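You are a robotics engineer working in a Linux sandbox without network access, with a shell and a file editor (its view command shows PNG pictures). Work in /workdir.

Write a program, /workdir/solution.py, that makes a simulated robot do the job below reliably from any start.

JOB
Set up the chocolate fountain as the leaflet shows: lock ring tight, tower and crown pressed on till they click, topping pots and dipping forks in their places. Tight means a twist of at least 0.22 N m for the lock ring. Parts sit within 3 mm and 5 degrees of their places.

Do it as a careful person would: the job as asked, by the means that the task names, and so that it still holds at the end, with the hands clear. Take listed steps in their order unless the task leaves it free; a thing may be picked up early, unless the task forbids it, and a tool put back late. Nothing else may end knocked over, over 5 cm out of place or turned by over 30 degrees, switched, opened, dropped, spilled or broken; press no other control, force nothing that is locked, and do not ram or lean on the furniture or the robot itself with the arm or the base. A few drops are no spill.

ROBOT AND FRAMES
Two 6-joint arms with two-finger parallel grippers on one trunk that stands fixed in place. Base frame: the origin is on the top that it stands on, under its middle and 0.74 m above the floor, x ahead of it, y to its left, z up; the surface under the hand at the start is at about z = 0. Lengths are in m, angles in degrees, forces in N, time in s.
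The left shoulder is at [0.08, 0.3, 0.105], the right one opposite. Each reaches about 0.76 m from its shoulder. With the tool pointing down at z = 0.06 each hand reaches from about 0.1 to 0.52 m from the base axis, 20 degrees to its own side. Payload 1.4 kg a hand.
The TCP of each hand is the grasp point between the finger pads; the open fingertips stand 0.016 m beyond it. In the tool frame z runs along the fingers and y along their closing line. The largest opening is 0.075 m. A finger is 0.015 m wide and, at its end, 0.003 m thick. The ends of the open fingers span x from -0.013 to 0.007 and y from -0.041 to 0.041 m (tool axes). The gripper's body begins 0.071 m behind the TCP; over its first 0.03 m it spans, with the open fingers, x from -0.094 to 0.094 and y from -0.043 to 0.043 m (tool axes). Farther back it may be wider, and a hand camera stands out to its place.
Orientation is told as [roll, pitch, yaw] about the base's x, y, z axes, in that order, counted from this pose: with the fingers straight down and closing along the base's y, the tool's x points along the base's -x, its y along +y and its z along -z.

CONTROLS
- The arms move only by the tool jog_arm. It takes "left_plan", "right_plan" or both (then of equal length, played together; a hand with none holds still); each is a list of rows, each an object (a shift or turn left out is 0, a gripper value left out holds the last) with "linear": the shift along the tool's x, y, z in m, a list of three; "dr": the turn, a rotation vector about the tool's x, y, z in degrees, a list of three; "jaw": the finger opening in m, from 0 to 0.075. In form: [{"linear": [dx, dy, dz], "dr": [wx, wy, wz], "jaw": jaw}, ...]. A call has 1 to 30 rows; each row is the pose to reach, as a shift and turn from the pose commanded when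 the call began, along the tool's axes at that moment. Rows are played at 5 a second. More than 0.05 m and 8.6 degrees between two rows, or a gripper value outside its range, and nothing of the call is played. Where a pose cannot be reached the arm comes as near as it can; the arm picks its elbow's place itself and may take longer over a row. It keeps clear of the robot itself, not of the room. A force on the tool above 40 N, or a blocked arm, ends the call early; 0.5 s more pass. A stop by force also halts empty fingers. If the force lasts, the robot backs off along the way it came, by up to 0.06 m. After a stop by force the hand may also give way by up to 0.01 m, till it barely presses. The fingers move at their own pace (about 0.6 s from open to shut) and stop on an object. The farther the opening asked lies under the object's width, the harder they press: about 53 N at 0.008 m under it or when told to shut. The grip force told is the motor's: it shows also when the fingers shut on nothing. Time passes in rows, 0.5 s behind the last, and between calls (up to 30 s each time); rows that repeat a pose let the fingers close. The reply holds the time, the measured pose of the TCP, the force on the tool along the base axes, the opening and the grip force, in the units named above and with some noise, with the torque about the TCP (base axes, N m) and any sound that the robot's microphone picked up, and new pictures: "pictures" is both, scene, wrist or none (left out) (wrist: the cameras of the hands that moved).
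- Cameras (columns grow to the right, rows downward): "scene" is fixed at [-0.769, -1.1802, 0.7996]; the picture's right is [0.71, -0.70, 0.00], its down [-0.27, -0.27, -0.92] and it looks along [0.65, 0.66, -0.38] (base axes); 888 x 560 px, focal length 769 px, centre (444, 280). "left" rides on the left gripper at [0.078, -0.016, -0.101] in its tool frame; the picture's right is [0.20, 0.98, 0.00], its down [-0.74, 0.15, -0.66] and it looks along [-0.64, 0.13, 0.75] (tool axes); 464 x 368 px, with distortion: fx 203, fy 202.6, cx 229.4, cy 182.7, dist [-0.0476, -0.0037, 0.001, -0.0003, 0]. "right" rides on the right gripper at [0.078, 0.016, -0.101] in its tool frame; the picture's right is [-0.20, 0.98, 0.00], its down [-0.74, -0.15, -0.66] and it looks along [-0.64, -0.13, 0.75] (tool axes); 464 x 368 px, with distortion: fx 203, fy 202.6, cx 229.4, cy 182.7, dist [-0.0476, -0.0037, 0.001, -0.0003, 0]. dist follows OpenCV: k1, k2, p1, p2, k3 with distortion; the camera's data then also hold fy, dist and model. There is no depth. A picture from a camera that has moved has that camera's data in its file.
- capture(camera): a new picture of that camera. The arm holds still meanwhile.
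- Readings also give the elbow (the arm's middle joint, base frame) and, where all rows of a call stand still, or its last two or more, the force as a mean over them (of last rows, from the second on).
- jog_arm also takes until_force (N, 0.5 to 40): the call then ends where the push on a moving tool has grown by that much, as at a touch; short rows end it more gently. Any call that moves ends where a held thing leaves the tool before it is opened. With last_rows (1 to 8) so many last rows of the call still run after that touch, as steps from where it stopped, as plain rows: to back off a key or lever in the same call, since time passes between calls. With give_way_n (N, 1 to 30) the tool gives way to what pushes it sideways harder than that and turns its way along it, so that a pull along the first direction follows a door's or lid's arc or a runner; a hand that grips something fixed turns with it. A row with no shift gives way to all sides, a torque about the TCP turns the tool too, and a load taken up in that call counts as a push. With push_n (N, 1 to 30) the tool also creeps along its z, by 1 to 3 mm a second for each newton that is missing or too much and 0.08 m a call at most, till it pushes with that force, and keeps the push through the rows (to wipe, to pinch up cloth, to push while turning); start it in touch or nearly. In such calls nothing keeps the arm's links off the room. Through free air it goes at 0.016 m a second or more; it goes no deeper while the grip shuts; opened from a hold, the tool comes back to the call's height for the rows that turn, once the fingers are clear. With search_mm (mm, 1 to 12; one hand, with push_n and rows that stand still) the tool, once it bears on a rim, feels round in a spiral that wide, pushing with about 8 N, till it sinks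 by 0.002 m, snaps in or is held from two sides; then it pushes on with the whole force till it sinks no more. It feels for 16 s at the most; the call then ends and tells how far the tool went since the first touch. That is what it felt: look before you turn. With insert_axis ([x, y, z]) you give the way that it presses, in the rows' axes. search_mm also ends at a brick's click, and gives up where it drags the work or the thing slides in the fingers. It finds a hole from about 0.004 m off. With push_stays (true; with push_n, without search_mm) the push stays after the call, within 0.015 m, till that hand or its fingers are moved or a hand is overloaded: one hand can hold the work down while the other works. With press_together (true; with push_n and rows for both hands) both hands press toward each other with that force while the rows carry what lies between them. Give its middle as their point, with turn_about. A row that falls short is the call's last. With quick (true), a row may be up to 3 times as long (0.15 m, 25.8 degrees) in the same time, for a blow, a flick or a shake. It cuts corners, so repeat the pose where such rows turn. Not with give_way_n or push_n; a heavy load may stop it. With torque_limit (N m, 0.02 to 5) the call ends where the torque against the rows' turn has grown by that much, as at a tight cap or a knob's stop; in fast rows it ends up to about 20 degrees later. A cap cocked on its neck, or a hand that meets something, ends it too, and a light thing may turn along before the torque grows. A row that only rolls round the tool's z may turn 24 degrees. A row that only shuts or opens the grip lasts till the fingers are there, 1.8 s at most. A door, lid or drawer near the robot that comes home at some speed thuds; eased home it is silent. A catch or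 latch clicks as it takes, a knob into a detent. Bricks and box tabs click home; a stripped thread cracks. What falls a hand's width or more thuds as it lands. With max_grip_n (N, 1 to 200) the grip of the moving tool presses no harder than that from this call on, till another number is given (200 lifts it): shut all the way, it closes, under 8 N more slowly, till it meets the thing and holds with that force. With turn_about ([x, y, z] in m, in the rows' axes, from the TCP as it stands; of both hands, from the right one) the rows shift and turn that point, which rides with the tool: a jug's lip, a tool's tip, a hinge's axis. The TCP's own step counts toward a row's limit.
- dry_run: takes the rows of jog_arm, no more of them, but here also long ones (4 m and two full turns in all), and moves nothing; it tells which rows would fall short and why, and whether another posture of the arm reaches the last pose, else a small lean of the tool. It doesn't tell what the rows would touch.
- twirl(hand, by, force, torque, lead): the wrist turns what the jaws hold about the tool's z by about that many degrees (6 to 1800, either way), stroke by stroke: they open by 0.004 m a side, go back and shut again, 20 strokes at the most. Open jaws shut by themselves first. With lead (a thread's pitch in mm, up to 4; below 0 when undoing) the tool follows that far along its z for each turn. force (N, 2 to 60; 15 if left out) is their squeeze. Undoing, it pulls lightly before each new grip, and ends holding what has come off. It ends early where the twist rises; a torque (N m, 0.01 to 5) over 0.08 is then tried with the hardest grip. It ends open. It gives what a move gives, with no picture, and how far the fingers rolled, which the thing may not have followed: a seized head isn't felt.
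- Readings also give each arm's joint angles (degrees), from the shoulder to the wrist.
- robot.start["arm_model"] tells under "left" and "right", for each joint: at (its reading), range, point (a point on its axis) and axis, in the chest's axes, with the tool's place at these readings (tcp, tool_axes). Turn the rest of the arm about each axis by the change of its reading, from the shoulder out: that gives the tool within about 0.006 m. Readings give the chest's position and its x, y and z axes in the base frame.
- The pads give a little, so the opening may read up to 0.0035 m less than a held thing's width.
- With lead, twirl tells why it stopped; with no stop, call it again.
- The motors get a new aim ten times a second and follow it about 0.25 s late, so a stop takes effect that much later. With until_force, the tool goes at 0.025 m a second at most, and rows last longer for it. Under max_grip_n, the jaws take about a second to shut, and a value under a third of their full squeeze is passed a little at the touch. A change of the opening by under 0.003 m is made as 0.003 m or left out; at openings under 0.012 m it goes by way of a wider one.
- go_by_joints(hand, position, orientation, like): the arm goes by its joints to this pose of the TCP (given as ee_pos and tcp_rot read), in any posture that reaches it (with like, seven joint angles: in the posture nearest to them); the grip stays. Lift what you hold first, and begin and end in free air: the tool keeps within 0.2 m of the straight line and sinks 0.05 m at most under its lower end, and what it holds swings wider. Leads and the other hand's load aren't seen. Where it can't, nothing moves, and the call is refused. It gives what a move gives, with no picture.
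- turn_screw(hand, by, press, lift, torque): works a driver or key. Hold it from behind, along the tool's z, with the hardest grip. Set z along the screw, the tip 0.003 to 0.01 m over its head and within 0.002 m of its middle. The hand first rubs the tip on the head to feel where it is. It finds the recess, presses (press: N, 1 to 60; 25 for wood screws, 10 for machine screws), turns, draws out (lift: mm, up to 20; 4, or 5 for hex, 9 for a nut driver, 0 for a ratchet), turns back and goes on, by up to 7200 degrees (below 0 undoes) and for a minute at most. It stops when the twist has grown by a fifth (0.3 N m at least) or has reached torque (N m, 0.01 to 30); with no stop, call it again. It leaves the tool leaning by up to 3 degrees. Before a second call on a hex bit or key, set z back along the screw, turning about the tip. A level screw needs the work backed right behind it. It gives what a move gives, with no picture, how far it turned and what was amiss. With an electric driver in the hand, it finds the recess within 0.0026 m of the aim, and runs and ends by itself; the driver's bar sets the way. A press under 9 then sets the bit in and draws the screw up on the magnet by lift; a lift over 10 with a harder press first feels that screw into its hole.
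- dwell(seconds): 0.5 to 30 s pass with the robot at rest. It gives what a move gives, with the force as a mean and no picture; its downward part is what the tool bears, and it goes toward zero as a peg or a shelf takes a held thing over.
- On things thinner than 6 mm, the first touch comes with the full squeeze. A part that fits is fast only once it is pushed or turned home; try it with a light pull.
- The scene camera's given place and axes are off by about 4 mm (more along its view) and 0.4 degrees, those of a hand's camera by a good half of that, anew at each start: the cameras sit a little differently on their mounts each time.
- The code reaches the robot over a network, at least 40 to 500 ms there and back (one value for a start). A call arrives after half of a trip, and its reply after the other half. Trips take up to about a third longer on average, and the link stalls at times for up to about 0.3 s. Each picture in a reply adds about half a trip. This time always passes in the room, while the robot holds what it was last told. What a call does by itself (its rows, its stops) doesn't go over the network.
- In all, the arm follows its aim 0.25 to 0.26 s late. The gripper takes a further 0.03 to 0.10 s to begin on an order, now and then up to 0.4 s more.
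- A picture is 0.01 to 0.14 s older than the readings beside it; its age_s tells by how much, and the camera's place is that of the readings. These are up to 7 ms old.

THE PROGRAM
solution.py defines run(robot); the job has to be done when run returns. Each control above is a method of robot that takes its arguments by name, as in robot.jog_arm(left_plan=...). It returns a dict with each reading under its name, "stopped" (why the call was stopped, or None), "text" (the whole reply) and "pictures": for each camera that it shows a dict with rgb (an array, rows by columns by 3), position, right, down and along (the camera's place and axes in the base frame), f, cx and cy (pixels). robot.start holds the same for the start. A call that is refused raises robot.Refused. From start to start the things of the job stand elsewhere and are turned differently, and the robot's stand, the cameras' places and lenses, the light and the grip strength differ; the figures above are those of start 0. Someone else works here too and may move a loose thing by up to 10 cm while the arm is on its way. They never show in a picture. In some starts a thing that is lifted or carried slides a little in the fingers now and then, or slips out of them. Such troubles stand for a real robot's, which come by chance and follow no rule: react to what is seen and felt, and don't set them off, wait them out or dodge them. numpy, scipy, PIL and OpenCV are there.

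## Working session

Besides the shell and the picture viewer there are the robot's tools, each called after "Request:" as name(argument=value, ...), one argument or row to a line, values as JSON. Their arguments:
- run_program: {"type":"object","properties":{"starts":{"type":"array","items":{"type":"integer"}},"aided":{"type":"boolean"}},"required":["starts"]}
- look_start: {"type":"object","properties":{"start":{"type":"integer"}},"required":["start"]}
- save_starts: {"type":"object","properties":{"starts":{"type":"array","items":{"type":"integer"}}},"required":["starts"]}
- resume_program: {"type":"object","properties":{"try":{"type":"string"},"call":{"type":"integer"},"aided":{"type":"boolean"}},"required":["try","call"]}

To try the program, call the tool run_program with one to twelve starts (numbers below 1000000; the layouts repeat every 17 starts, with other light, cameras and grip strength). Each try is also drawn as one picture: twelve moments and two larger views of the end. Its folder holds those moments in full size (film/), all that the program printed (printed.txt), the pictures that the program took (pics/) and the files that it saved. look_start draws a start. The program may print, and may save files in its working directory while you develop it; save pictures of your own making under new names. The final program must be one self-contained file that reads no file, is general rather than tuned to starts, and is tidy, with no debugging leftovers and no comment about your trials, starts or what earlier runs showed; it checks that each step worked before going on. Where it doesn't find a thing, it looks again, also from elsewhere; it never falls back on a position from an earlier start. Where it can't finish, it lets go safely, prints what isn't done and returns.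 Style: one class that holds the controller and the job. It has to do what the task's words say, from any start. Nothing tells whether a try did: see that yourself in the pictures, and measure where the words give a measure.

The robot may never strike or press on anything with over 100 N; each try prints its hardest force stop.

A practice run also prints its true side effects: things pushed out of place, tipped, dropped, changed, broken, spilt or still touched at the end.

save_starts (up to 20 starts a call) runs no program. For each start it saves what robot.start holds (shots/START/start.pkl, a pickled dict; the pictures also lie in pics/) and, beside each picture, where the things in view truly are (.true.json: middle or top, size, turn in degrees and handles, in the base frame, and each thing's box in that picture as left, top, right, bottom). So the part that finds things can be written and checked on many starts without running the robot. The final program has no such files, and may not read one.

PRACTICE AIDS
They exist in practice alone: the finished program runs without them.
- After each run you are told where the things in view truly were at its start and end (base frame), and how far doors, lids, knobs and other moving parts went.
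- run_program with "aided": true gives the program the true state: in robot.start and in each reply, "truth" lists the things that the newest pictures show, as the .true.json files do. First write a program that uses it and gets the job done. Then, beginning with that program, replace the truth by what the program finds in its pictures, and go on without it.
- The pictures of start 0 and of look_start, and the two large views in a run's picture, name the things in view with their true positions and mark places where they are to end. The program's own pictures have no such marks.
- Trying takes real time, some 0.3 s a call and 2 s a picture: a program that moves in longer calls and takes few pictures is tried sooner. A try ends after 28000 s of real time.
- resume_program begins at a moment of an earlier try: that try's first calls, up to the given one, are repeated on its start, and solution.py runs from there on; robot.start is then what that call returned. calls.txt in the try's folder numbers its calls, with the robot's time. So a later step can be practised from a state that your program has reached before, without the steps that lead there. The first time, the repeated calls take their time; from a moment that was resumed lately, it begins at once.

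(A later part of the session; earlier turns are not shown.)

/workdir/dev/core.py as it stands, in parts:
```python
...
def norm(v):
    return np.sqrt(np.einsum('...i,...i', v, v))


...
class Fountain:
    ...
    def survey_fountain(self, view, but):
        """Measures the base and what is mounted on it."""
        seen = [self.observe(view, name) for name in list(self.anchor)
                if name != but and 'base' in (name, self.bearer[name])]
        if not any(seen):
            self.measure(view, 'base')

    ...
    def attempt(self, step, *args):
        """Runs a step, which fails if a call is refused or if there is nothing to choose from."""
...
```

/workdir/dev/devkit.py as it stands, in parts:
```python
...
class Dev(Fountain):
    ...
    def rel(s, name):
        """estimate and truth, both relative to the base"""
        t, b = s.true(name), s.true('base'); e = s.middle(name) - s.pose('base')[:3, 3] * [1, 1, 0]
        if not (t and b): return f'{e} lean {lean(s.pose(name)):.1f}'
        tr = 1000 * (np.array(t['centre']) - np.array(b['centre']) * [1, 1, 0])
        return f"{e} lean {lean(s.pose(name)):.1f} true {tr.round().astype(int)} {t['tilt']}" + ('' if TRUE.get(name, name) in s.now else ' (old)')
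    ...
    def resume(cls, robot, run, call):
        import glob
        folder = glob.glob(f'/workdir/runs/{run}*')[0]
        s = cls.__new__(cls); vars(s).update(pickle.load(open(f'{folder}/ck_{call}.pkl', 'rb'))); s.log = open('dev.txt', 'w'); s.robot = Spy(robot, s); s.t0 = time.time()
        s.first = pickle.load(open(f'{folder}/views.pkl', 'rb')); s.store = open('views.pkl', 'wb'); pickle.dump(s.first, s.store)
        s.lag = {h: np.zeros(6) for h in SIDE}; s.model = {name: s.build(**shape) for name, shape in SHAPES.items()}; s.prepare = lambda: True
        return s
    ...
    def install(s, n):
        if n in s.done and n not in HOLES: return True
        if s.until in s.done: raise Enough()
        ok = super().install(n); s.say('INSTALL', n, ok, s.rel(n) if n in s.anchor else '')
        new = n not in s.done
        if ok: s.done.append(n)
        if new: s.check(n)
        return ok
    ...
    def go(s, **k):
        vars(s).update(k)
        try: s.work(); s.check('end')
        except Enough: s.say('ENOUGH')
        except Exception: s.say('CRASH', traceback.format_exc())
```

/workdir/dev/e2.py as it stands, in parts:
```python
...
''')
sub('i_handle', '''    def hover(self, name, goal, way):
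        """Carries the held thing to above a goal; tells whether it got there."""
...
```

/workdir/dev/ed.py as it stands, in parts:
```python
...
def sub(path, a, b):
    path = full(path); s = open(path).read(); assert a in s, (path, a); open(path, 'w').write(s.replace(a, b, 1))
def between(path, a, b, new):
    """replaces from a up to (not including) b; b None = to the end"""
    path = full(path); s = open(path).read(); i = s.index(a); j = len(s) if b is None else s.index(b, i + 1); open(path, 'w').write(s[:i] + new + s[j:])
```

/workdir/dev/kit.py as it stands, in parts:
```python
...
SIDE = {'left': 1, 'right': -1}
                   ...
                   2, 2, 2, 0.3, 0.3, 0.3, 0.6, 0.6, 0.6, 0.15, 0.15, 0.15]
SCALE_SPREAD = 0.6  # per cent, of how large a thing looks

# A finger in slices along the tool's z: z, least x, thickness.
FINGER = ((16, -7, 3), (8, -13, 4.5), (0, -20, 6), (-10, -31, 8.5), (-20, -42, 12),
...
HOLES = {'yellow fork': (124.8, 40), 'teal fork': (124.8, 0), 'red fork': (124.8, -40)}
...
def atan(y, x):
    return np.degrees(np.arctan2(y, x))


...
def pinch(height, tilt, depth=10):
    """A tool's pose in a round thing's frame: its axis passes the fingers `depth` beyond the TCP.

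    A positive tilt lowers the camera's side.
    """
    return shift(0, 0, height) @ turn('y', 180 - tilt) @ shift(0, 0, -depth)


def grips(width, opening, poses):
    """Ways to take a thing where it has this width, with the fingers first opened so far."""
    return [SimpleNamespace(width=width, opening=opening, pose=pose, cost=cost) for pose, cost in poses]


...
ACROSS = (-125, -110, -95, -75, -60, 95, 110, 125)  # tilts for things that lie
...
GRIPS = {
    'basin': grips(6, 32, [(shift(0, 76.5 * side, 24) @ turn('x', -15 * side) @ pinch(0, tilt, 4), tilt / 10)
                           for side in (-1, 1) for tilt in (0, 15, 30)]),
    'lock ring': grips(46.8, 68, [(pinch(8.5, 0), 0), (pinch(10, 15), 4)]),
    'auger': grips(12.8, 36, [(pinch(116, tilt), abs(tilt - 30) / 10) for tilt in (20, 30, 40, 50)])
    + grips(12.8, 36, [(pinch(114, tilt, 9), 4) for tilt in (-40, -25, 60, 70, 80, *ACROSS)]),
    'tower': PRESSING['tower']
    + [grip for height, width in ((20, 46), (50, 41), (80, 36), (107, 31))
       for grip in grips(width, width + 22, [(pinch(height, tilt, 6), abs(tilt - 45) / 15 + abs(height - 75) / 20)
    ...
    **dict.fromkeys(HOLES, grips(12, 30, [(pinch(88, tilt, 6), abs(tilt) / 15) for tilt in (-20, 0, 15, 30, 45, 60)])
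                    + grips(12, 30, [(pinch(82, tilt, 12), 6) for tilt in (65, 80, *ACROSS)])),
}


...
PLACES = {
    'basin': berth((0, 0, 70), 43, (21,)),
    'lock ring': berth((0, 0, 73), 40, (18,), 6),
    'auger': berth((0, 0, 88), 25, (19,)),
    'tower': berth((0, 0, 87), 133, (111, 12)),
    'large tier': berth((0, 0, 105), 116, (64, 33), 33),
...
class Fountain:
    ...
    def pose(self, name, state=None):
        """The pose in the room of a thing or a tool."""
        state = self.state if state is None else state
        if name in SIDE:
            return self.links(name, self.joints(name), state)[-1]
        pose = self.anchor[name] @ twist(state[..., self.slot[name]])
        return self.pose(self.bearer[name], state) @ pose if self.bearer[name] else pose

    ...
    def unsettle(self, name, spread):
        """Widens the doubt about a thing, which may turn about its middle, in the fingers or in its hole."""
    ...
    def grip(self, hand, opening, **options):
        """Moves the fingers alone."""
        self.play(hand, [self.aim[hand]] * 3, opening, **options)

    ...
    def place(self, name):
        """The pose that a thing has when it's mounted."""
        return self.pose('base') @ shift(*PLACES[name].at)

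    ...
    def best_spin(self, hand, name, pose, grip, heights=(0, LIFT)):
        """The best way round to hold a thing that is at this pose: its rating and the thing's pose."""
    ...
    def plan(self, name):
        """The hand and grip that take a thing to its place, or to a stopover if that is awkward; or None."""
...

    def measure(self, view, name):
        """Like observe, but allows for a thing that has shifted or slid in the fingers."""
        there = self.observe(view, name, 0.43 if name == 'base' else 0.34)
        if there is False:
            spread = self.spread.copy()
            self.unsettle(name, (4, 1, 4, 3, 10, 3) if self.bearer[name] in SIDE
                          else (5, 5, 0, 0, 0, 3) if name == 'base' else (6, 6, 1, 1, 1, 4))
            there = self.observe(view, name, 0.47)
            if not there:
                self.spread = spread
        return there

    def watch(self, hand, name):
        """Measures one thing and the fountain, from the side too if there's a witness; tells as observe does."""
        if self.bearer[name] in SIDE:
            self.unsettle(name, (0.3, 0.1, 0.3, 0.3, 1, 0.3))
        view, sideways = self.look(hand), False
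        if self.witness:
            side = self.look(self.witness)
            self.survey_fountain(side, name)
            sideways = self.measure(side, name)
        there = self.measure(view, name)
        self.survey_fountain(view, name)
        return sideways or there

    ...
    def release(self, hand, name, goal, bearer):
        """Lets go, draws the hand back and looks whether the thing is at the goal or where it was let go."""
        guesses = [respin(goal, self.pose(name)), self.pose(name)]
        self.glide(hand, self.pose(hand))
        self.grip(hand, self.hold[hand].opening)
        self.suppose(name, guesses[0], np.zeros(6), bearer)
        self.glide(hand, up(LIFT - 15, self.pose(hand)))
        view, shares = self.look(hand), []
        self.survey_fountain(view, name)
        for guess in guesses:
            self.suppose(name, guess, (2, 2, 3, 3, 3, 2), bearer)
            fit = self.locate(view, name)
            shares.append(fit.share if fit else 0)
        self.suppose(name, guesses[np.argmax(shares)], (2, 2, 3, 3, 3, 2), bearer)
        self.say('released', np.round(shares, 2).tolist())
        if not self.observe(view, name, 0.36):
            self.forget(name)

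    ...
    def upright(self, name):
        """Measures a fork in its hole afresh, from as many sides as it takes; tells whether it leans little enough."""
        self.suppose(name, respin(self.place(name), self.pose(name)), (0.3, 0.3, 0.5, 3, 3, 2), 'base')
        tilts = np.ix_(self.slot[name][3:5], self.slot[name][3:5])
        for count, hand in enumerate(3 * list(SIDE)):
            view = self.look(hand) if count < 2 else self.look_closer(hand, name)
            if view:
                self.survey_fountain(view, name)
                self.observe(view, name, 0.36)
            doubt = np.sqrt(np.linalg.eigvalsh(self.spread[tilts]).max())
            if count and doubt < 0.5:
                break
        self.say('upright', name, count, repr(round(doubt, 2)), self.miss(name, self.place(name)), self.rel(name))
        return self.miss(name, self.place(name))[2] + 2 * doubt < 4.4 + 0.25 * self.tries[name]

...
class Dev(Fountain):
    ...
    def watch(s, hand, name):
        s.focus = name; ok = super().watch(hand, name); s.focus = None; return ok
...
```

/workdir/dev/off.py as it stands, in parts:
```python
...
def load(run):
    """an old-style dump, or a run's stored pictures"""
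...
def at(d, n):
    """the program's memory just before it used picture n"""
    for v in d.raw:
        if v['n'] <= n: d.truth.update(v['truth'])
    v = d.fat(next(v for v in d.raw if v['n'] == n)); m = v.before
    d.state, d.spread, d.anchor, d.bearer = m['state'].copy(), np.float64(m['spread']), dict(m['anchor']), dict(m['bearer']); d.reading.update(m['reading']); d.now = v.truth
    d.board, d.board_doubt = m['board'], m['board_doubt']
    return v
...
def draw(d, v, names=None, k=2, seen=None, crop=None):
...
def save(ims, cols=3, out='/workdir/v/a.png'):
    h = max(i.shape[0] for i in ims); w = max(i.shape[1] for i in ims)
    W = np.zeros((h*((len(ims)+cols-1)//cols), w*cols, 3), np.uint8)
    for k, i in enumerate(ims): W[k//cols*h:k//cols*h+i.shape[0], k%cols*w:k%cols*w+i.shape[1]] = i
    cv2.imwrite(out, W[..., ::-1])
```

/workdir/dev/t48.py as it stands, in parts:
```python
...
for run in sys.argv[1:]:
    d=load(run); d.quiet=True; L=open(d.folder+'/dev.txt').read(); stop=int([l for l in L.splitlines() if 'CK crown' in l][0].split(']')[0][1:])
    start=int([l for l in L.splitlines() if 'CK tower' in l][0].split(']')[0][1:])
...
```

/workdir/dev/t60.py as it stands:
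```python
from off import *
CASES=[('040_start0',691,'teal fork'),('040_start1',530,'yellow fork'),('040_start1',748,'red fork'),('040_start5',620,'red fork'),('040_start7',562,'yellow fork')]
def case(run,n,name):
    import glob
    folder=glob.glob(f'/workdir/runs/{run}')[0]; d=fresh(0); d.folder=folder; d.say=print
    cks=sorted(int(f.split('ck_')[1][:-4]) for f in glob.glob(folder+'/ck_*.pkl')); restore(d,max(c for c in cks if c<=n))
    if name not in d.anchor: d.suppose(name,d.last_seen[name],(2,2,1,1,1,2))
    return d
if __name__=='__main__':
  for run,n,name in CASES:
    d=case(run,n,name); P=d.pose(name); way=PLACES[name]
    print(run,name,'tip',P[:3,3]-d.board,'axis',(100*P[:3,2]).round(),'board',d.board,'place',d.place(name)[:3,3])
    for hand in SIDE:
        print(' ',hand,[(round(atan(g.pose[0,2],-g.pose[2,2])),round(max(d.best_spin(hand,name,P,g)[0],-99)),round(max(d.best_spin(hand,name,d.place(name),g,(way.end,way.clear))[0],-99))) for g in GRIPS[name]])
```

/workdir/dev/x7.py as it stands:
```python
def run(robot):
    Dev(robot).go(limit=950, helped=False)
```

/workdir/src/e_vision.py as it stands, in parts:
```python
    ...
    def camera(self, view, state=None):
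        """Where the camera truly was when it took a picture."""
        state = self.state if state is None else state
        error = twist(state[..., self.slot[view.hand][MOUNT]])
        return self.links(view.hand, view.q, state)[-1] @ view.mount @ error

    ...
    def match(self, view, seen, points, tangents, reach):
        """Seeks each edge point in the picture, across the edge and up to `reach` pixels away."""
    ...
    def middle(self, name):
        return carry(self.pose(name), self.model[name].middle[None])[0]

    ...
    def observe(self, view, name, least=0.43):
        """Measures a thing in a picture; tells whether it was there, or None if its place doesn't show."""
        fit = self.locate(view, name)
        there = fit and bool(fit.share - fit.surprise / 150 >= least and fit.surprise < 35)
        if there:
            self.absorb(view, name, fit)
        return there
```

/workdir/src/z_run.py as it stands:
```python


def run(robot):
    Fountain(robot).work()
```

```bash
cd /workdir/dev; cat > t64.py <<'E'
from off import *
import sys
d=load('041_start9'); ims=[]; name='yellow fork'
for n in (752,753,755,757,759,761):
    v=at(d,n); d.witness=None
    d.survey_fountain(v,name); ok=d.observe(v,name,0.36); f=d.fit
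    print(n,v.hand,ok,f and (round(f.share,2),f.count,round(f.surprise,1)),d.rel(name),norm(d.camera(v)[:3,3]-d.middle(name)).round())
    ims.append(draw(d,v,[name],k=4,crop=420))
save(ims,3)
E
python t64.py
```

```text
752 left True (0.73, 19, 1.2) [  40.5 -123.    72.8] lean 3.2 true [  42 -125   73] 5 355.0
753 right True (0.44, 67, 0.4) [  40.4 -122.9   72.7] lean 3.2 true [  42 -125   73] 5 205.0
755 left False (0.28, 64, 4.5) [  40.4 -122.9   72.7] lean 3.2 true [  42 -125   73] 5 205.0
757 right False (0.14, 99, 1.3) [  40.4 -122.9   72.7] lean 3.2 true [  42 -125   73] 5 169.0
759 left False (0.16, 67, 3.1) [  40.4 -122.9   72.7] lean 3.2 true [  42 -125   73] 5 146.0
761 right False (0.1, 74, 0.3) [  40.4 -122.9   72.7] lean 3.2 true [  42 -125   73] 5 201.0
```

View /workdir/v/a.png

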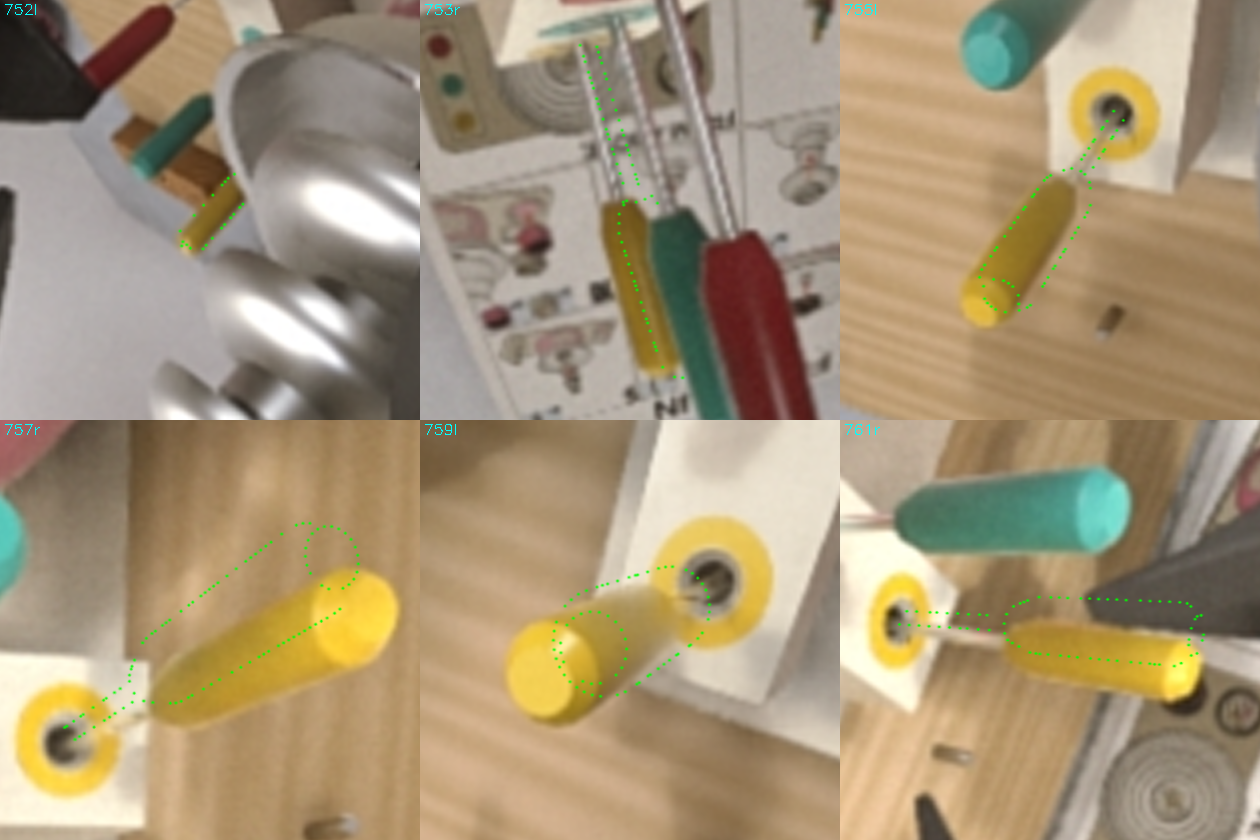

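```bash
cd /workdir/dev; cat > t65.py <<'E'
from off import *
import sys,re,glob
for run in sys.argv[1:]:
    d=load(run); d.quiet=True
    ns=[v['n'] for v in d.raw]
    for line in open(d.folder+'/dev.txt'):
        m=re.match(r'\[(\d+)\] upright (\w+ fork) (\d+)',line)
        if not m: continue
        n,name,count=int(m[1]),m[2],int(m[3]); k=ns.index(max(x for x in ns if x<=n)); out=[]
        for x in ns[k-count:k+1]:
            v=at(d,x); d.witness=None; d.survey_fountain(v,name); ok=d.observe(v,name,0.36); f=d.fit
            out.append(f"{f.share-f.surprise/150:.2f}/{f.count}" if f else '-')
        print(run[4:],n,name[:2],*out,flush=True)
E
(python t65.py 041_start8 041_start9 041_start10 041_start11 > out/a.txt &  python t65.py 041_start12 041_start13 041_start14 041_start2 > out/b.txt; wait); cat out/a.txt out/b.txt
```

```text
start8 552 ye 0.61/62 0.56/62
start8 618 te 0.68/46 0.53/59
start8 661 te 0.68/53 0.72/63
start8 740 re 0.62/42 0.68/68
start8 744 ye 0.68/25 0.60/25 0.75/25 0.67/60
start8 746 te 0.78/47 0.75/69
start8 754 re - 0.75/53 - 0.78/74 0.33/54 0.64/50
start9 551 ye 0.55/50 0.55/57
start9 593 te 0.75/42 0.54/66
start9 751 re 0.78/34 0.71/126
start9 761 ye 0.72/19 0.44/67 0.26/63 0.13/99 0.11/69 0.10/74
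start9 765 te 0.25/32 0.71/88 0.58/41
start9 767 re 0.61/18 0.44/101
start10 574 ye 0.59/48 0.64/81
start10 667 te 0.64/54 0.80/58
start10 711 te 0.77/45 0.72/82
start10 772 re 0.53/31 0.80/112
start10 774 ye 0.79/49 0.66/77
start10 776 te 0.69/40 0.75/88
start10 778 re 0.56/31 0.82/114
start11 525 ye 0.61/43 0.52/62
start11 689 re 0.75/50 0.65/58
start11 722 re 0.73/42 0.43/63
start11 724 ye 0.66/42 0.68/67
start11 726 re 0.69/43 0.46/64
start12 509 ye 0.60/27 0.68/65
start12 571 te 0.65/46 0.71/65
start12 605 te 0.66/32 0.78/85
start12 665 re 0.91/40 0.66/65
start12 669 ye 0.58/21 - 0.77/69
start12 671 te 0.77/90 0.49/33
start12 675 re 0.69/65 - 0.70/65 0.55/70
start13 590 ye 0.52/51 0.70/59
start13 627 ye 0.67/64 0.56/57
start13 739 te 0.49/57 0.69/61
start13 780 te 0.72/56 0.63/38
start13 821 re 0.64/88 0.71/101
start13 825 ye - 0.60/73 0.39/65
start13 829 te 0.52/69 0.54/91 0.62/66
start13 831 re 0.78/68 0.69/104
start14 546 ye 0.50/51 0.54/66
start14 607 te 0.79/45 0.69/99
start14 708 re 0.70/31 0.12/127 0.81/47 0.80/128 0.63/70 0.50/55
start14 741 re 0.81/56 0.64/96
start14 743 ye 0.62/47 0.75/83
start14 745 te 0.77/55 0.71/94
start14 747 re 0.72/55 0.60/98
start2 549 ye 0.65/69 0.62/57
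start2 586 ye 0.78/58 0.63/68
start2 670 te 0.61/72 0.47/130
start2 700 te 0.59/31 0.68/66
start2 734 re 0.73/38 0.68/66
start2 738 ye 0.58/26 0.52/16 0.60/35
start2 742 te - - 0.65/40 0.54/51
start2 744 re 0.71/63 0.54/67
```

```bash
cd /workdir; cp -r src dev/src_bak8; sed -n 95,125p src/c_math.py; cat dev/ed.py; cat dev/x12.py
```

```text
def weave(table, pivot=0.0):
    """The poses over its place and the pushes, row by row, of a thing that tilts about a point on its axis."""
    aside, height, tilt, push = (np.interp(np.arange(table[0][-1] + 1), table[0], row) for row in table[1:])
    return shift(aside, 0, height + pivot) @ turn('y', tilt) @ shift(0, 0, -pivot), push


def pinch(height, tilt, depth=10):
    """A tool's pose in a round thing's frame: its axis passes the fingers `depth` beyond the TCP.

    A positive tilt lowers the camera's side.
    """
    return shift(0, 0, height) @ turn('y', 180 - tilt) @ shift(0, 0, -depth)


def grips(width, opening, poses):
    """Ways to take a thing where it has this width, with the fingers first opened so far."""
    return [SimpleNamespace(width=width, opening=opening, pose=pose, cost=cost) for pose, cost in poses]


# The ways to take each thing, with what speaks against each.
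ACROSS = (-125, -110, -95, -75, -60, 95, 110, 125)  # tilts for things that lie
PRESSING = {
    'tower': grips(31, 56, [(pinch(105, tilt), tilt / 20) for tilt in (25, 35, 45)]),
    'crown': grips(49, 70, [(pinch(18, tilt, 6), abs(tilt - 25) / 10) for tilt in (15, 25, 35)]),
}
GRIPS = {
    'basin': grips(6, 32, [(shift(0, 76.5 * side, 24) @ turn('x', -15 * side) @ pinch(0, tilt, 4), tilt / 10)
                           for side in (-1, 1) for tilt in (0, 15, 30)]),
    'lock ring': grips(46.8, 68, [(pinch(8.5, 0), 0), (pinch(10, 15), 4)]),
def full(path): return '/workdir/' + (path if '/' in path else 'src/' + path.removesuffix('.py') + '.py')
def sub(path, a, b):
    path = full(path); s = open(path).read(); assert a in s, (path, a); open(path, 'w').write(s.replace(a, b, 1))
def between(path, a, b, new):
    """replaces from a up to (not including) b; b None = to the end"""
    path = full(path); s = open(path).read(); i = s.index(a); j = len(s) if b is None else s.index(b, i + 1); open(path, 'w').write(s[:i] + new + s[j:])
class X(Dev):
    cut = None; drops = (); backs = (); perch = None; barred = False
    def follow(s, hand, waypoints, pace=40.0, **o):
        name = s.held(hand)
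        if name in s.drops and not (name == 'tower' and s.detour):
            s.drops.remove(name); s.cut = s.luck.choice([0, 3, 4, 5] if name == 'auger' else [0, 3, 5, 8])
        return super().follow(hand, waypoints, pace, **o)
    def drop(s, hand, cut):
        s.say('DROP', s.held(hand), cut, s.rel(s.held(hand)))
        s.grip(hand, s.hold[hand].width + 7); s.grip(hand, 0)
    def play(s, hand, poses, jaw=None, **o):
        if s.cut is None: return super().play(hand, poses, jaw, **o)
        cut, s.cut = s.cut, None
        if cut: super().play(hand, poses[:cut])
        s.drop(hand, cut)
        return False
    def put(s, name):
        hand = s.bearer[name]
        if name == s.perch:
            s.perch = None; to = s.middle('small tier') - s.middle(name); to[2] = 0
            if s.glide(hand, shift(*(to * (1 - s.luck.uniform(25, 60) / norm(to)))) @ s.aimed(hand)): s.drop(hand, 'perch')
        elif name in s.backs:
            s.backs.remove(name); s.barred = True; s.say('BACK', name); s.put_down(name); s.barred = False; s.say('BACK done', s.bearer[name], s.rel(name) if name in s.anchor else None)
        else: super().put(name)
    def set_aside(s, name): return not s.barred and super().set_aside(name)
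    def find(s, n):
        s.check('find ' + n); return super().find(n)
    def forget(s, n):
        s.say('FORGET', n, s.rel(n)); Fountain.forget(s, n); s.lost = getattr(s, 'lost', []) + [n]
        if s.lost.count(n) > 5: raise Enough()
    def work(s):
        s.prepare(); s.luck = np.random.default_rng(int(1e6 * abs(s.first['left_ee_pos'][2] + s.first['right_ee_pos'][0])))
        forks = [str(n) for n in s.luck.permutation(list(HOLES))]
        s.drops, s.backs, s.perch = ['auger', *forks[:2]], [forks[2]] if s.luck.random() < 0.6 else ['auger'], 'medium tier'
        s.say('DROPS', *s.drops); broken = False
        for n in [*PLACES, *HOLES]:
            if n in SEATS or broken and n not in HOLES or n in HOLES and s.tries[n] == 0 and n not in s.anchor: continue
            s.limit = s.calls + 260
            try: ok = s.install(n)
            except Enough: ok = False
            s.limit = s.calls + 100
            if not ok:
                s.say('GAVE UP', n); broken |= n != 'auger'
                for hand in SIDE: s.attempt(s.retire, hand)
        for hand in SIDE: s.attempt(s.retire, hand)
def run(robot):
    X(robot).go(limit=950, helped=False)
```

```bash
cd /workdir/dev; python - <<'E'
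from ed import *
sub('c_math',"""    + grips(12.8, 36, [(pinch(114, tilt, 9), 4) for tilt in (-40, -25, 60, 70, 80, *ACROSS)]),
""","""    + grips(12.8, 36, [(pinch(114, tilt, 9), 4) for tilt in (-40, -25, 60, 70, 80, *ACROSS)])
    + grips(12.8, 36, [(pinch(7, tilt, 9), 12) for tilt in (65, 80, *ACROSS)]),
""")
sub('c_math',"""                    + grips(12, 30, [(pinch(82, tilt, 12), 6) for tilt in (65, 80, *ACROSS)])),
""","""                    + grips(12, 30, [(pinch(82, tilt, 12), 6) for tilt in (65, 80, *ACROSS)])
                    + grips(3.2, 16, [(pinch(45, tilt, 13), 18) for tilt in (65, 80, *ACROSS)])),
""")
between('i_handle','    def measure(self','    def watch(','''    def measure(self, view, name, least=0.34):
        """Like observe, but allows for a thing that has shifted, toppled or slid in the fingers."""
        there = self.observe(view, name, 0.43 if name == 'base' else least)
        if there is False:
            spread, bearer = self.spread.copy(), self.bearer[name]
            self.unsettle(name, (4, 1, 4, 3, 10, 3) if bearer in SIDE else TOPPLE if bearer and name in HOLES
                          else (5, 5, 0, 0, 0, 3) if name == 'base' else (6, 6, 1, 1, 1, 4))
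            there = self.observe(view, name, 0.47)
            if not there:
                self.spread = spread
        return there

''')
sub('j_job',"self.pose(name)), (0.3, 0.3, 0.5, 3, 3, 2), 'base')","self.pose(name)), TOPPLE, 'base')")
sub('j_job',"self.observe(view, name, 0.36)\n            doubt","self.measure(view, name, 0.47)\n            doubt")
sub('a_head',"SCALE_SPREAD = 0.6  # per cent, of how large a thing looks\n","SCALE_SPREAD = 0.6  # per cent, of how large a thing looks\nTOPPLE = (0.3, 0.3, 0.5, 3, 3, 2)  # the spread of a fork's pose in its hole\n")
E
./mk.sh x7.py >/dev/null 2>&1 || (cd ..; dev/mk.sh dev/x7.py); cat mk.sh kit.py | head -30; cat > t62.py <<'E'
from t60 import *
for run,n,name in [('041_start10',228,'auger'),('041_start11',552,'teal fork')]:
    d=case(run,n,name); P=d.pose(name); way=PLACES[name]
    for hand in ['right']:
        print(' ',hand,[(round(atan(g.pose[0,2],-g.pose[2,2])),round(max(d.best_spin(hand,name,P,g)[0],-99)),round(max(d.best_spin(hand,name,d.place(name),g,(way.end,way.clear))[0],-99))) for g in GRIPS[name][-10:]])
    t0=time.process_time(); c=d.plan(name)
    print(run,name,c and (c.hand,round(atan(c.grip.pose[0,2],-c.grip.pose[2,2])),c.grip.width,np.round(c.ratings).tolist()),d.detour,round(time.process_time()-t0,1),flush=True)
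E
python t62.py
```

```text
#!/bin/bash
# mk.sh [test.py]: builds solution.py (with the dev kit and a test if given)
cd /workdir; cat src/[a-y]_*.py > dev/core.py
if [ -n "$1" ]; then cat dev/core.py dev/devkit.py $1 > solution.py; else cat dev/core.py src/z_run.py | grep -v '^ *self\.say(' > solution.py; fi
cat dev/core.py dev/devkit.py > dev/kit.py
"""Sets up the chocolate fountain in the leaflet's order.

Lengths are in mm, angles in degrees and poses are 4 x 4 matrices. Every thing
has a shape model whose edges are fitted to the hand cameras' pictures. One
Kalman filter turns these fits into the things' poses and the arms' errors.
"""
from collections import Counter
from itertools import chain
from types import SimpleNamespace

import cv2
import numpy as np
from scipy.spatial.transform import Rotation

SIDE = {'left': 1, 'right': -1}
OTHER = {'left': 'right', 'right': 'left'}
UPPER_ARM, FOREARM, ELBOW_BEND, WRIST = 264.0, 252.24, 13.76, 74.0
TCP = (44.0, 0.0, 166.4)
JOINT_LOW = np.array([-148, -88, 26, -88, 2, -118])
JOINT_HIGH = np.array([173, 118, 175, 88, 178, 118])
GIVE = np.array([0.75, 0.78, 0.75, 2, 4, 6])  # degrees per N m
MAST = ((50, 0, 0), (-120, 0, 550))
OPEN = 75.0
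BOARD = 8.0
BOARD_HALF = (170, 430)
  right [(65, -99, 14), (80, -99, 5), (-125, -99, -99), (-110, -99, -99), (-95, -99, -99), (-75, -67, -99), (-60, -56, -75), (95, -99, -99), (110, -99, -99), (125, -99, -99)]
041_start10 auger None False 0.8
  right [(65, -99, 9), (80, -99, -64), (-125, -99, -99), (-110, -99, -99), (-95, -99, -99), (-75, -99, -99), (-60, -99, -22), (95, -34, -99), (110, -6, -99), (125, -6, -99)]
041_start11 teal fork ('right', 125, 3.2, [-6.0, 8.0]) True 3.0
```

```bash
cd /workdir/dev; python - <<'E'
from ed import *
sub('c_math',"""    + grips(12.8, 36, [(pinch(7, tilt, 9), 12) for tilt in (65, 80, *ACROSS)]),
""","""    + grips(23, 40, [(pinch(height, tilt, 8), 14) for height in (40, 80) for tilt in (80, *ACROSS)]),
""")
E
./mk.sh dev/x7.py; sed -i 's/GRIPS\[name\]\[-10:\]/GRIPS[name][-18:]/' t62.py; python t62.py; (python t61.py 1 auger 25 > out/a.txt & python t61.py 1 fork 25 > out/b.txt; wait); cat out/a.txt out/b.txt
```

```text
  right [(80, -99, 20), (-125, -99, -99), (-110, -99, -99), (-95, -96, -99), (-75, -60, -96), (-60, -16, -34), (95, -99, 12), (110, -99, -99), (125, -99, -99), (80, -99, 20), (-125, -99, -99), (-110, -94, -99), (-95, -47, -99), (-75, -25, -70), (-60, -30, 16), (95, -99, 13), (110, -99, -99), (125, -99, -99)]
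041_start10 auger ('left', 95, 23, [-14.0, 11.0]) False 1.0
  right [(-125, -99, -99), (-110, -99, -99), (-95, -99, -99), (-75, -99, 10), (-60, -99, 13), (95, -99, -99), (110, -91, -99), (125, -98, -99), (65, -99, 9), (80, -99, -64), (-125, -99, -99), (-110, -99, -99), (-95, -99, -99), (-75, -99, -99), (-60, -99, -22), (95, -34, -99), (110, -6, -99), (125, -6, -99)]
041_start11 teal fork ('right', 125, 3.2, [-6.0, 8.0]) True 2.1
6 [ 105. -141.] -64 fix 37 th 18 ('right', 95, [14.0, 10.0]) False  1
0 [ 158. -134.] -24 fix 40 th 34 ('left', 125, [4.0, 19.0]) True  3
1 [ 123. -160.] -56 fix 60 th 17 ('right', 95, [4.0, 12.0]) False  1
3 [  87. -224.] -96 fix 76 th 42 ('right', -60, [17.0, 16.0]) False  1
5 [ -16. -117.] 144 fix 80 th 7 ('right', -95, [6.0, 20.0]) True  26
6 [  46. -122.] -96 fix 20 th 40 ('right', -60, [12.0, 16.0]) False  1
0 [  56. -140.] -72 fix 8 th 37 ('right', -60, [16.0, 16.0]) False  1
1 [  66. -254.] -136 fix 51 th 14 ('right', -60, [8.0, 16.0]) False  1
3 [  77. -168.] -160 fix 32 th 75 ('right', -75, [12.0, 15.0]) False  1
5 [ 132. -158.] 24 fix 62 th 36 ('right', 110, [17.0, 19.0]) True  14
6 [ 95. -59.] 40 fix 79 th 59 ('left', 80, [17.0, 20.0]) False  1
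0 [ -3. -71.] 128 fix 91 th 55 ('right', -95, [18.0, 20.0]) True  9
1 [ 53. -99.] 120 fix 35 th 19 ('right', 95, [13.0, 16.0]) False  1
3 [  62. -162.] -32 fix 24 th 75 ('left', 125, [19.0, 20.0]) True  4
5 [  39. -152.] 176 fix 29 th 54 ('left', -60, [18.0, 16.0]) False  1
6 [  34. -215.] -112 fix 83 th 33 ('right', -60, [18.0, 16.0]) False  1
0 [146. -58.] -24 fix 50 th 68 ('left', 125, [19.0, 19.0]) True  3
1 [  9. -96.] 120 fix 65 th 20 ('right', -95, [13.0, 20.0]) True  4
3 [ 85. -86.] 152 fix 50 th 30 ('right', -75, [9.0, 15.0]) False  1
5 [34. 58.] 72 fix 147 th 29 ('left', 70, [17.0, 20.0]) False  1
6 [  81. -147.] 64 fix 17 th 42 ('left', -60, [17.0, 16.0]) False  1
0 [  49. -203.] -96 fix 67 th 46 ('right', 80, [18.0, 20.0]) False  1
1 [ -43. -183.] -168 fix 115 th 20 ('right', -75, [8.0, 15.0]) False  1
3 [  48. -119.] 136 fix 21 th 74 ('right', 80, [18.0, 20.0]) False  1
5 [ 125. -227.] -24 fix 68 th 64 ('right', 95, [14.0, 14.0]) False  1
0 [ 170. -311.] -64 fix 13 th 75 ('right', -95, [11.0, 13.0]) True  2
1 [ 216. -322.] -24 fix 59 th 71 ('right', 110, [14.0, 15.0]) True  2
1 [ 187. -341.] -56 fix 30 th 75 None False NONE first 0 1
5 [ 164. -423.] -96 fix 7 th 75 None False NONE first 0 1
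7 [  63. -361.] -16 fix 54 th 75 ('right', 110, [15.0, 13.0]) True  3
0 [  94. -219.] -136 fix 81 th 75 ('right', -75, [17.0, 12.0]) False  1
1 [  64. -355.] -112 fix 53 th 75 ('right', -95, [1.0, 17.0]) True  3
1 [ 156. -477.] -136 fix 46 th 75 None False NONE first 0 1
5 [  52. -316.] 96 fix 65 th 75 ('right', 80, [16.0, 17.0]) False  1
7 [ -12. -331.] 144 fix 109 th 75 ('right', -75, [17.0, 15.0]) False  1
0 [  80. -340.] -48 fix 37 th 75 ('right', 125, [11.0, 12.0]) True  4
1 [ 151. -260.] 40 fix 40 th 60 ('right', 95, [4.0, 18.0]) True  2
1 [  61. -329.] -104 fix 56 th 75 ('right', -95, [15.0, 16.0]) True  4
5 [ 104. -255.] -32 fix 45 th 75 ('right', 95, [6.0, 10.0]) True  4
7 [  79. -395.] 144 fix 38 th 62 None False NONE first 0 1
0 [  88. -241.] -152 fix 59 th 75 ('right', -75, [17.0, 12.0]) False  1
1 [  -3. -318.] 136 fix 120 th 75 ('right', -60, [13.0, 16.0]) False  1
1 [ 182. -291.] 152 fix 25 th 75 ('right', -60, [9.0, 10.0]) True  2
5 [  95. -109.] 72 fix 37 th 74 ('left', 65, [12.0, 11.0]) False  1
7 [ -31. -312.] 128 fix 128 th 75 ('right', -75, [16.0, 15.0]) False  1
0 [ 268. -395.] 24 fix 111 th 75 None False NONE first 0 1
1 [ 180. -452.] -24 fix 32 th 57 ('right', 95, [9.0, 18.0]) True  2
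1 [  28. -140.] -32 fix 34 th 58 ('left', 95, [11.0, 16.0]) True  4
5 [ 142. -269.] 160 fix 31 th 75 ('right', -60, [0.0, 16.0]) False  0
7 [  69. -295.] -128 fix 48 th 75 ('right', -60, [13.0, 16.0]) False  1
```

```bash
cd /workdir/dev; grep -l "resume(" x*.py; ls ../runs/041_start10/*.pkl ../runs/041_start11/*.pkl | xargs -n1 basename | tr '\n' ' '; sed -n '210,216p' ../runs/041_start10/calls.txt | cut -c1-150; cat $(grep -l "resume(" x*.py | tail -1)
```

```text
x5.py
x6.py
x8.py
ck_116.pkl ck_198.pkl ck_213.pkl ck_228.pkl ck_241.pkl ck_255.pkl ck_269.pkl ck_340.pkl ck_377.pkl ck_391.pkl ck_438.pkl ck_468.pkl ck_499.pkl ck_574.pkl ck_588.pkl ck_711.pkl ck_725.pkl ck_772.pkl ck_780.pkl ck_88.pkl routes.pkl views.pkl ck_117.pkl ck_193.pkl ck_207.pkl ck_244.pkl ck_322.pkl ck_352.pkl ck_366.pkl ck_410.pkl ck_417.pkl ck_462.pkl ck_492.pkl ck_525.pkl ck_538.pkl ck_552.pkl ck_567.pkl ck_580.pkl ck_594.pkl ck_624.pkl ck_722.pkl ck_728.pkl ck_87.pkl routes.pkl views.pkl 210 474.8 s capture
211 478.8 s jog_arm
212 480.4 s jog_arm
213 482.0 s jog_arm
214 482.3 s capture
215 488.4 s jog_arm
216 488.7 s capture
class X(Dev):
    def hook(s, name, goal, gate):
        hand = s.bearer[name]
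        aside, height, tilt, push = (np.interp(np.arange(22), (0, 1, 4, 10, 18, 21), row) for row in HOOKING)
        mouths = shift(aside, 0, gate + MOUTH + height) @ turn('y', tilt) @ shift(0, 0, -MOUTH)
        sides = turn('z', np.arange(0, 360, 30))
        q = s.solve(hand, s.bring(name, goal() @ sides @ mouths[0]))
        ease = np.minimum(s.clearance(hand, q, s.hold[hand].opening), 20) - norm(q - s.joints(hand)) / 5
        s.say('ease', ease)
        side = sides[ease.argmax()]
        for ex, ey in ((0, 0), (2, 0), (-2, 0), (0, 2), (0, -2), (0, 3.5), (3.5, 0)):
            g = lambda: goal() @ side @ shift(ex, ey, 0)
            if not s.align(name, lambda: g() @ mouths[0]): s.say('no align'); break
            s.trace(hand, s.bring(name, g() @ mouths), push)
            s.watch(hand, name)
            s.say('HOOK', ex, ey, s.miss(name, goal()), s.reading[hand + '_force'], s.rel(name), s.true('base')['centre'], s.true('tower')['centre'])
            s.glide(hand, up(gate + 3 - s.miss(name, goal())[1], s.pose(hand)), 4)
        return super().hook(name, goal, gate)
def run(robot):
    X.resume(robot, '031_start35', 339).go(limit=900)
```

```bash
cd /workdir/dev; cat > x13.py <<'E'
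class X(Dev):
    def work(s):
        s.lost = []; s.helped = False; s.limit = s.calls + 200
        s.install(s.only)
        for hand in SIDE: s.attempt(s.retire, hand)
def run(robot):
    X.resume(robot, '041_start10', 228).go(only='auger')
E
./mk.sh dev/x13.py
```

```text
(no output)
```

Request:
resume_program(
  try="041_start10",
  call=228,
  aided=true,
)

```text
start 10: the program ran to its end; ended at 896 s after 200 calls; force stops 0; side effects: cf auger is still touched; picture: runs/042_start10/film.png
truly, at the start (base frame, m): fountain base middle [0.291, 0.019, 0.06], turned -10.0 degrees; fountain basin middle [0.247, 0.353, 0.023], turned -42.0 degrees; auger middle [0.41, -0.105, 0.07], turned -90.0 degrees; large tier middle [0.266, -0.169, 0.023], turned -153.0 degrees; medium tier middle [0.34, -0.346, 0.022], turned -90.0 degrees; small tier middle [0.405, -0.267, 0.021], turned -90.0 degrees; pink topping pot middle [0.5, 0.338, 0.024], turned 21.0 degrees; white topping pot middle [0.465, 0.431, 0.024], turned -50.0 degrees; red dipping fork middle [0.482, -0.372, 0.066], turned -90.0 degrees; teal dipping fork middle [0.482, -0.288, 0.066], turned -90.0 degrees; yellow dipping fork middle [0.482, -0.33, 0.066], turned -90.0 degrees; lock ring middle [0.322, 0.169, 0.019], turned 71.0 degrees; fountain tower middle [0.414, -0.175, 0.029], turned 169.0 degrees; fountain crown middle [0.418, 0.227, 0.019], turned -5.0 degrees; fork holder middle [0.482, -0.33, 0.023], turned 0.0 degrees; pink t-shirt middle [0.316, -0.529, 0.032], its own corners (two of the hem, then the upper outer ends) [[0.32, -0.608, 0.001], [0.312, -0.536, 0.001], [0.414, -0.48, 0.001], [0.239, -0.584, 0.001]], the middle of its top edge [0.338, -0.445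, 0.005], 20% lying open
truly, at the end (base frame, m): fountain base middle [0.291, 0.019, 0.06], turned -10.0 degrees; fountain basin middle [0.292, 0.019, 0.093], turned -127.0 degrees; auger middle [0.291, 0.018, 0.174], turned -166.0 degrees; large tier middle [0.266, -0.169, 0.023], turned -153.0 degrees; medium tier middle [0.34, -0.346, 0.022], turned -90.0 degrees; small tier middle [0.405, -0.267, 0.021], turned -90.0 degrees; pink topping pot middle [0.5, 0.338, 0.024], turned 21.0 degrees; white topping pot middle [0.465, 0.431, 0.024], turned -50.0 degrees; red dipping fork middle [0.482, -0.372, 0.066], turned -90.0 degrees; teal dipping fork middle [0.482, -0.288, 0.066], turned -90.0 degrees; yellow dipping fork middle [0.482, -0.33, 0.066], turned -90.0 degrees; lock ring middle [0.291, 0.019, 0.092], turned 30.0 degrees; fountain tower middle [0.415, -0.165, 0.029], turned 91.0 degrees; fountain crown middle [0.418, 0.227, 0.019], turned -5.0 degrees; fountain board middle [0.345, 0.03, 0.012], turned -90.0 degrees; fork holder middle [0.482, -0.33, 0.023], turned 0.0 degrees
```

```bash
cd /workdir; sed 's/  */ /g' runs/042_start10/dev.txt | cut -c1-200
```

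```text
[241] SEARCH auger 61/47 18s 
[241] fetch auger False ('left', -21, 95, 23)
[253] gap 22.0 23 [-0.7 0.4 -0.9 -0.2 -0.1 -0.4]
[257] l auger: NO 0.24 n14 s0 [ 2.2 1.3 183.1] lean 0.6 true [ -1 1 180] 0
[261] l auger: NO unseen [ -0.7 0.5 177.3] lean 0.3 true [ -3 0 174] 1
[265] post right -0.9 [ 61.4 -22.6 121.6 46.4 126.4 80.2]
[267] l auger: NO 0.31 n13 s0 [ -1.7 -0.4 184. ] lean 0.9 true [ -4 -1 181] 2
[267] l auger: NO 0.33 n12 s0 [ -1.7 -0.4 184. ] lean 0.9 true [ -4 -1 181] 2
[272] l auger: NO unseen [ -0.1 0.6 176.2] lean 0.3 true [ -3 0 173] 1
[272] align 8.3 -0.8 0.3 [ -2.9 7.7 176.3] lean 0.3 true [ -3 0 173] 1
[276] l auger: NO unseen [ -8.5 -3.6 176.8] lean 0.4 true [ 1 -6 174] 1
[276] align 3.8 -0.1 0.4 [ 0.5 -3.8 176.9] lean 0.4 true [ 1 -6 174] 1
[281] l auger: NO unseen [ 2. -2.2 178.1] lean 0.7 true [ 1 -2 175] 1
[281] align 3.5 1.1 0.7 [ 1.8 -2.3 178.1] lean 0.7 true [ 1 -2 175] 1
[290] l auger: NO unseen [ 0.6 -0.6 175.8] lean 0.2 true [ -2 -1 173] 1
[290] align 0.5 -1.0 0.2 [ 0.1 -0.8 176. ] lean 0.2 true [ -2 -1 173] 1
[293] l auger: NO unseen [ -0.3 0.9 173.1] lean 2.0 true [ -1 1 170] 2
[293] sink 8 [ 1.4 15.2 2. ] [-1.2, 2.8, 2.7] [ -0.7 0.8 173.2] lean 2.0 true [ -1 1 170] 2
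[296] l auger: NO unseen [ 1.1 0.4 161.8] lean 0.3 true [ 1 0 159] 1
[296] sink 8 [2.1 3.8 0.3] [0.5, 1.1, 0.9] [ 1.2 0.4 161.8] lean 0.3 true [ 1 0 159] 1
[299] l auger: NO unseen [ 0.9 0.5 161. ] lean 0.7 true [ 0 0 158] 1
[299] sink 0 [1.9 3.1 0.7] [-0.7, 1.0, 3.7] [ 0.8 0.4 161.1] lean 0.7 true [ 0 0 158] 1
[303] released [0.65, 0.73]
[303] fetch auger False ('right', 24, 30, 12.8)
[303] NO ROUTE left 0 [ 29.8 -15.1 161.5 -64.6 44.5 7.6] [-15. -35. 85. 70. 90. 0.] [ 6.2 33. ]
[303] NO ROUTE left 1 [ 29.8 -15.1 161.5 -64.6 44.5 7.6] [-15. -35. 85. 70. 90. 0.] [ 6.2 33. ]
[303] NO ROUTE left 2 [ 29.8 -15.1 161.5 -64.6 44.5 7.6] [-15. -35. 85. 70. 90. 0.] [ 6.2 33. ]
[303] NO ROUTE left 3 [ 29.8 -15.1 161.5 -64.6 44.5 7.6] [-15. -35. 85. 70. 90. 0.] [ 6.2 33. ]
[303] fetch auger False ('right', 24, 30, 12.8)
[303] NO ROUTE left 0 [ 29.8 -15.1 161.5 -64.6 44.5 7.6] [-15. -35. 85. 70. 90. 0.] [ 6.2 33. ]
[303] NO ROUTE left 1 [ 29.8 -15.1 161.5 -64.6 44.5 7.6] [-15. -35. 85. 70. 90. 0.] [ 6.2 33. ]
[303] NO ROUTE left 2 [ 29.8 -15.1 161.5 -64.6 44.5 7.6] [-15. -35. 85. 70. 90. 0.] [ 6.2 33. ]
[303] NO ROUTE left 3 [ 29.8 -15.1 161.5 -64.6 44.5 7.6] [-15. -35. 85. 70. 90. 0.] [ 6.2 33. ]
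[303] fetch auger False ('right', 23, 40, 12.8)
[303] NO ROUTE left 0 [ 29.8 -15.1 161.5 -64.6 44.5 7.6] [-15. -35. 85. 70. 90. 0.] [ 6.2 33. ]
[303] NO ROUTE left 1 [ 29.8 -15.1 161.5 -64.6 44.5 7.6] [-15. -35. 85. 70. 90. 0.] [ 6.2 33. ]
[303] NO ROUTE left 2 [ 29.8 -15.1 161.5 -64.6 44.5 7.6] [-15. -35. 85. 70. 90. 0.] [ 6.2 33. ]
[313] gap 10.6 12.8 [ 0.3 0.7 -1.1 0.1 -0.1 -0.1]
[318] post left -1.1 [ 20.2 -33.7 135.6 29. 62.7 35.5]
[325] align 1.4 -1.8 0.1 [ 0.7 -1.4 175.2] lean 0.1 true [ 0 -1 171] 0
[329] align 0.8 -0.3 0.1 [ -0.4 -0.5 176.7] lean 0.1 true [ -1 -1 172] 0
[332] sink 8 [0.6 5.9 0.7] [0.4, -0.2, -1.1] [ 0.4 0. 163.9] lean 0.7 true [ 0 0 159] 1
[335] sink 0 [0.8 4.6 0.3] [0.3, -0.5, 2.3] [ 0.7 -0.1 162.6] lean 0.3 true [ 0 0 158] 0
[339] released [0.65, 0.64]
[339] fetch auger False ('right', 23, 40, 12.8)
[351] gap 10.6 12.8 [-0.4 0.8 0.6 0.2 0.2 0.1]
[356] post left -1.2 [ 27.6 -30.1 131.6 34. 77.5 46. ]
[362] align 0.5 -0.2 0.2 [ 0.2 -0.2 176.8] lean 0.2 true [ -1 1 172] 0
[365] sink 8 [0.8 4.8 0.4] [-0.2, -1.6, -0.9] [ 0.4 -0.6 162.8] lean 0.4 true [ 0 0 158] 0
[368] sink 0 [0.7 4.7 0.7] [-0.2, 0.3, 3.3] [ 0.4 -0.4 162.7] lean 0.7 true [ 0 0 158] 1
[372] released [0.62, 0.63]
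[372] fetch auger False ('left', 23, 40, 12.8)
[380] gap 11.0 12.8 [ 0.3 -0.2 -0.1 -0. -0. -0.1]
[385] post right -1.1 [ 39.7 -23.3 124.5 32.1 90.2 45.6]
[392] align 1.4 0.3 0.1 [ -1. 0.9 177.2] lean 0.1 true [ -1 1 173] 0
[395] align 0.4 -0.0 0.2 [ -0.2 -0.3 177. ] lean 0.2 true [ 0 0 173] 0
[398] sink 8 [0.7 4.2 0.7] [1.6, -1.6, 2.3] [ 0.4 0. 162.2] lean 0.7 true [ 0 0 158] 1
[401] sink 0 [0.9 4. 0.3] [0.4, 0.3, 3.2] [ 1.1 -0.6 162. ] lean 0.3 true [ 1 -1 158] 0
[405] released [0.55, 0.54]
[405] fetch auger False ('left', 23, 30, 12.8)
[413] gap 11.0 12.8 [-0.1 -0.3 -0.8 -0.1 0.2 -0.1]
[418] post right -1.2 [ 34.4 -18.8 125.3 27.1 82.7 40.1]
[425] align 2.1 1.9 0.5 [ 0. -1.6 178.9] lean 0.5 true [ 0 -2 175] 1
[428] ENOUGH
```

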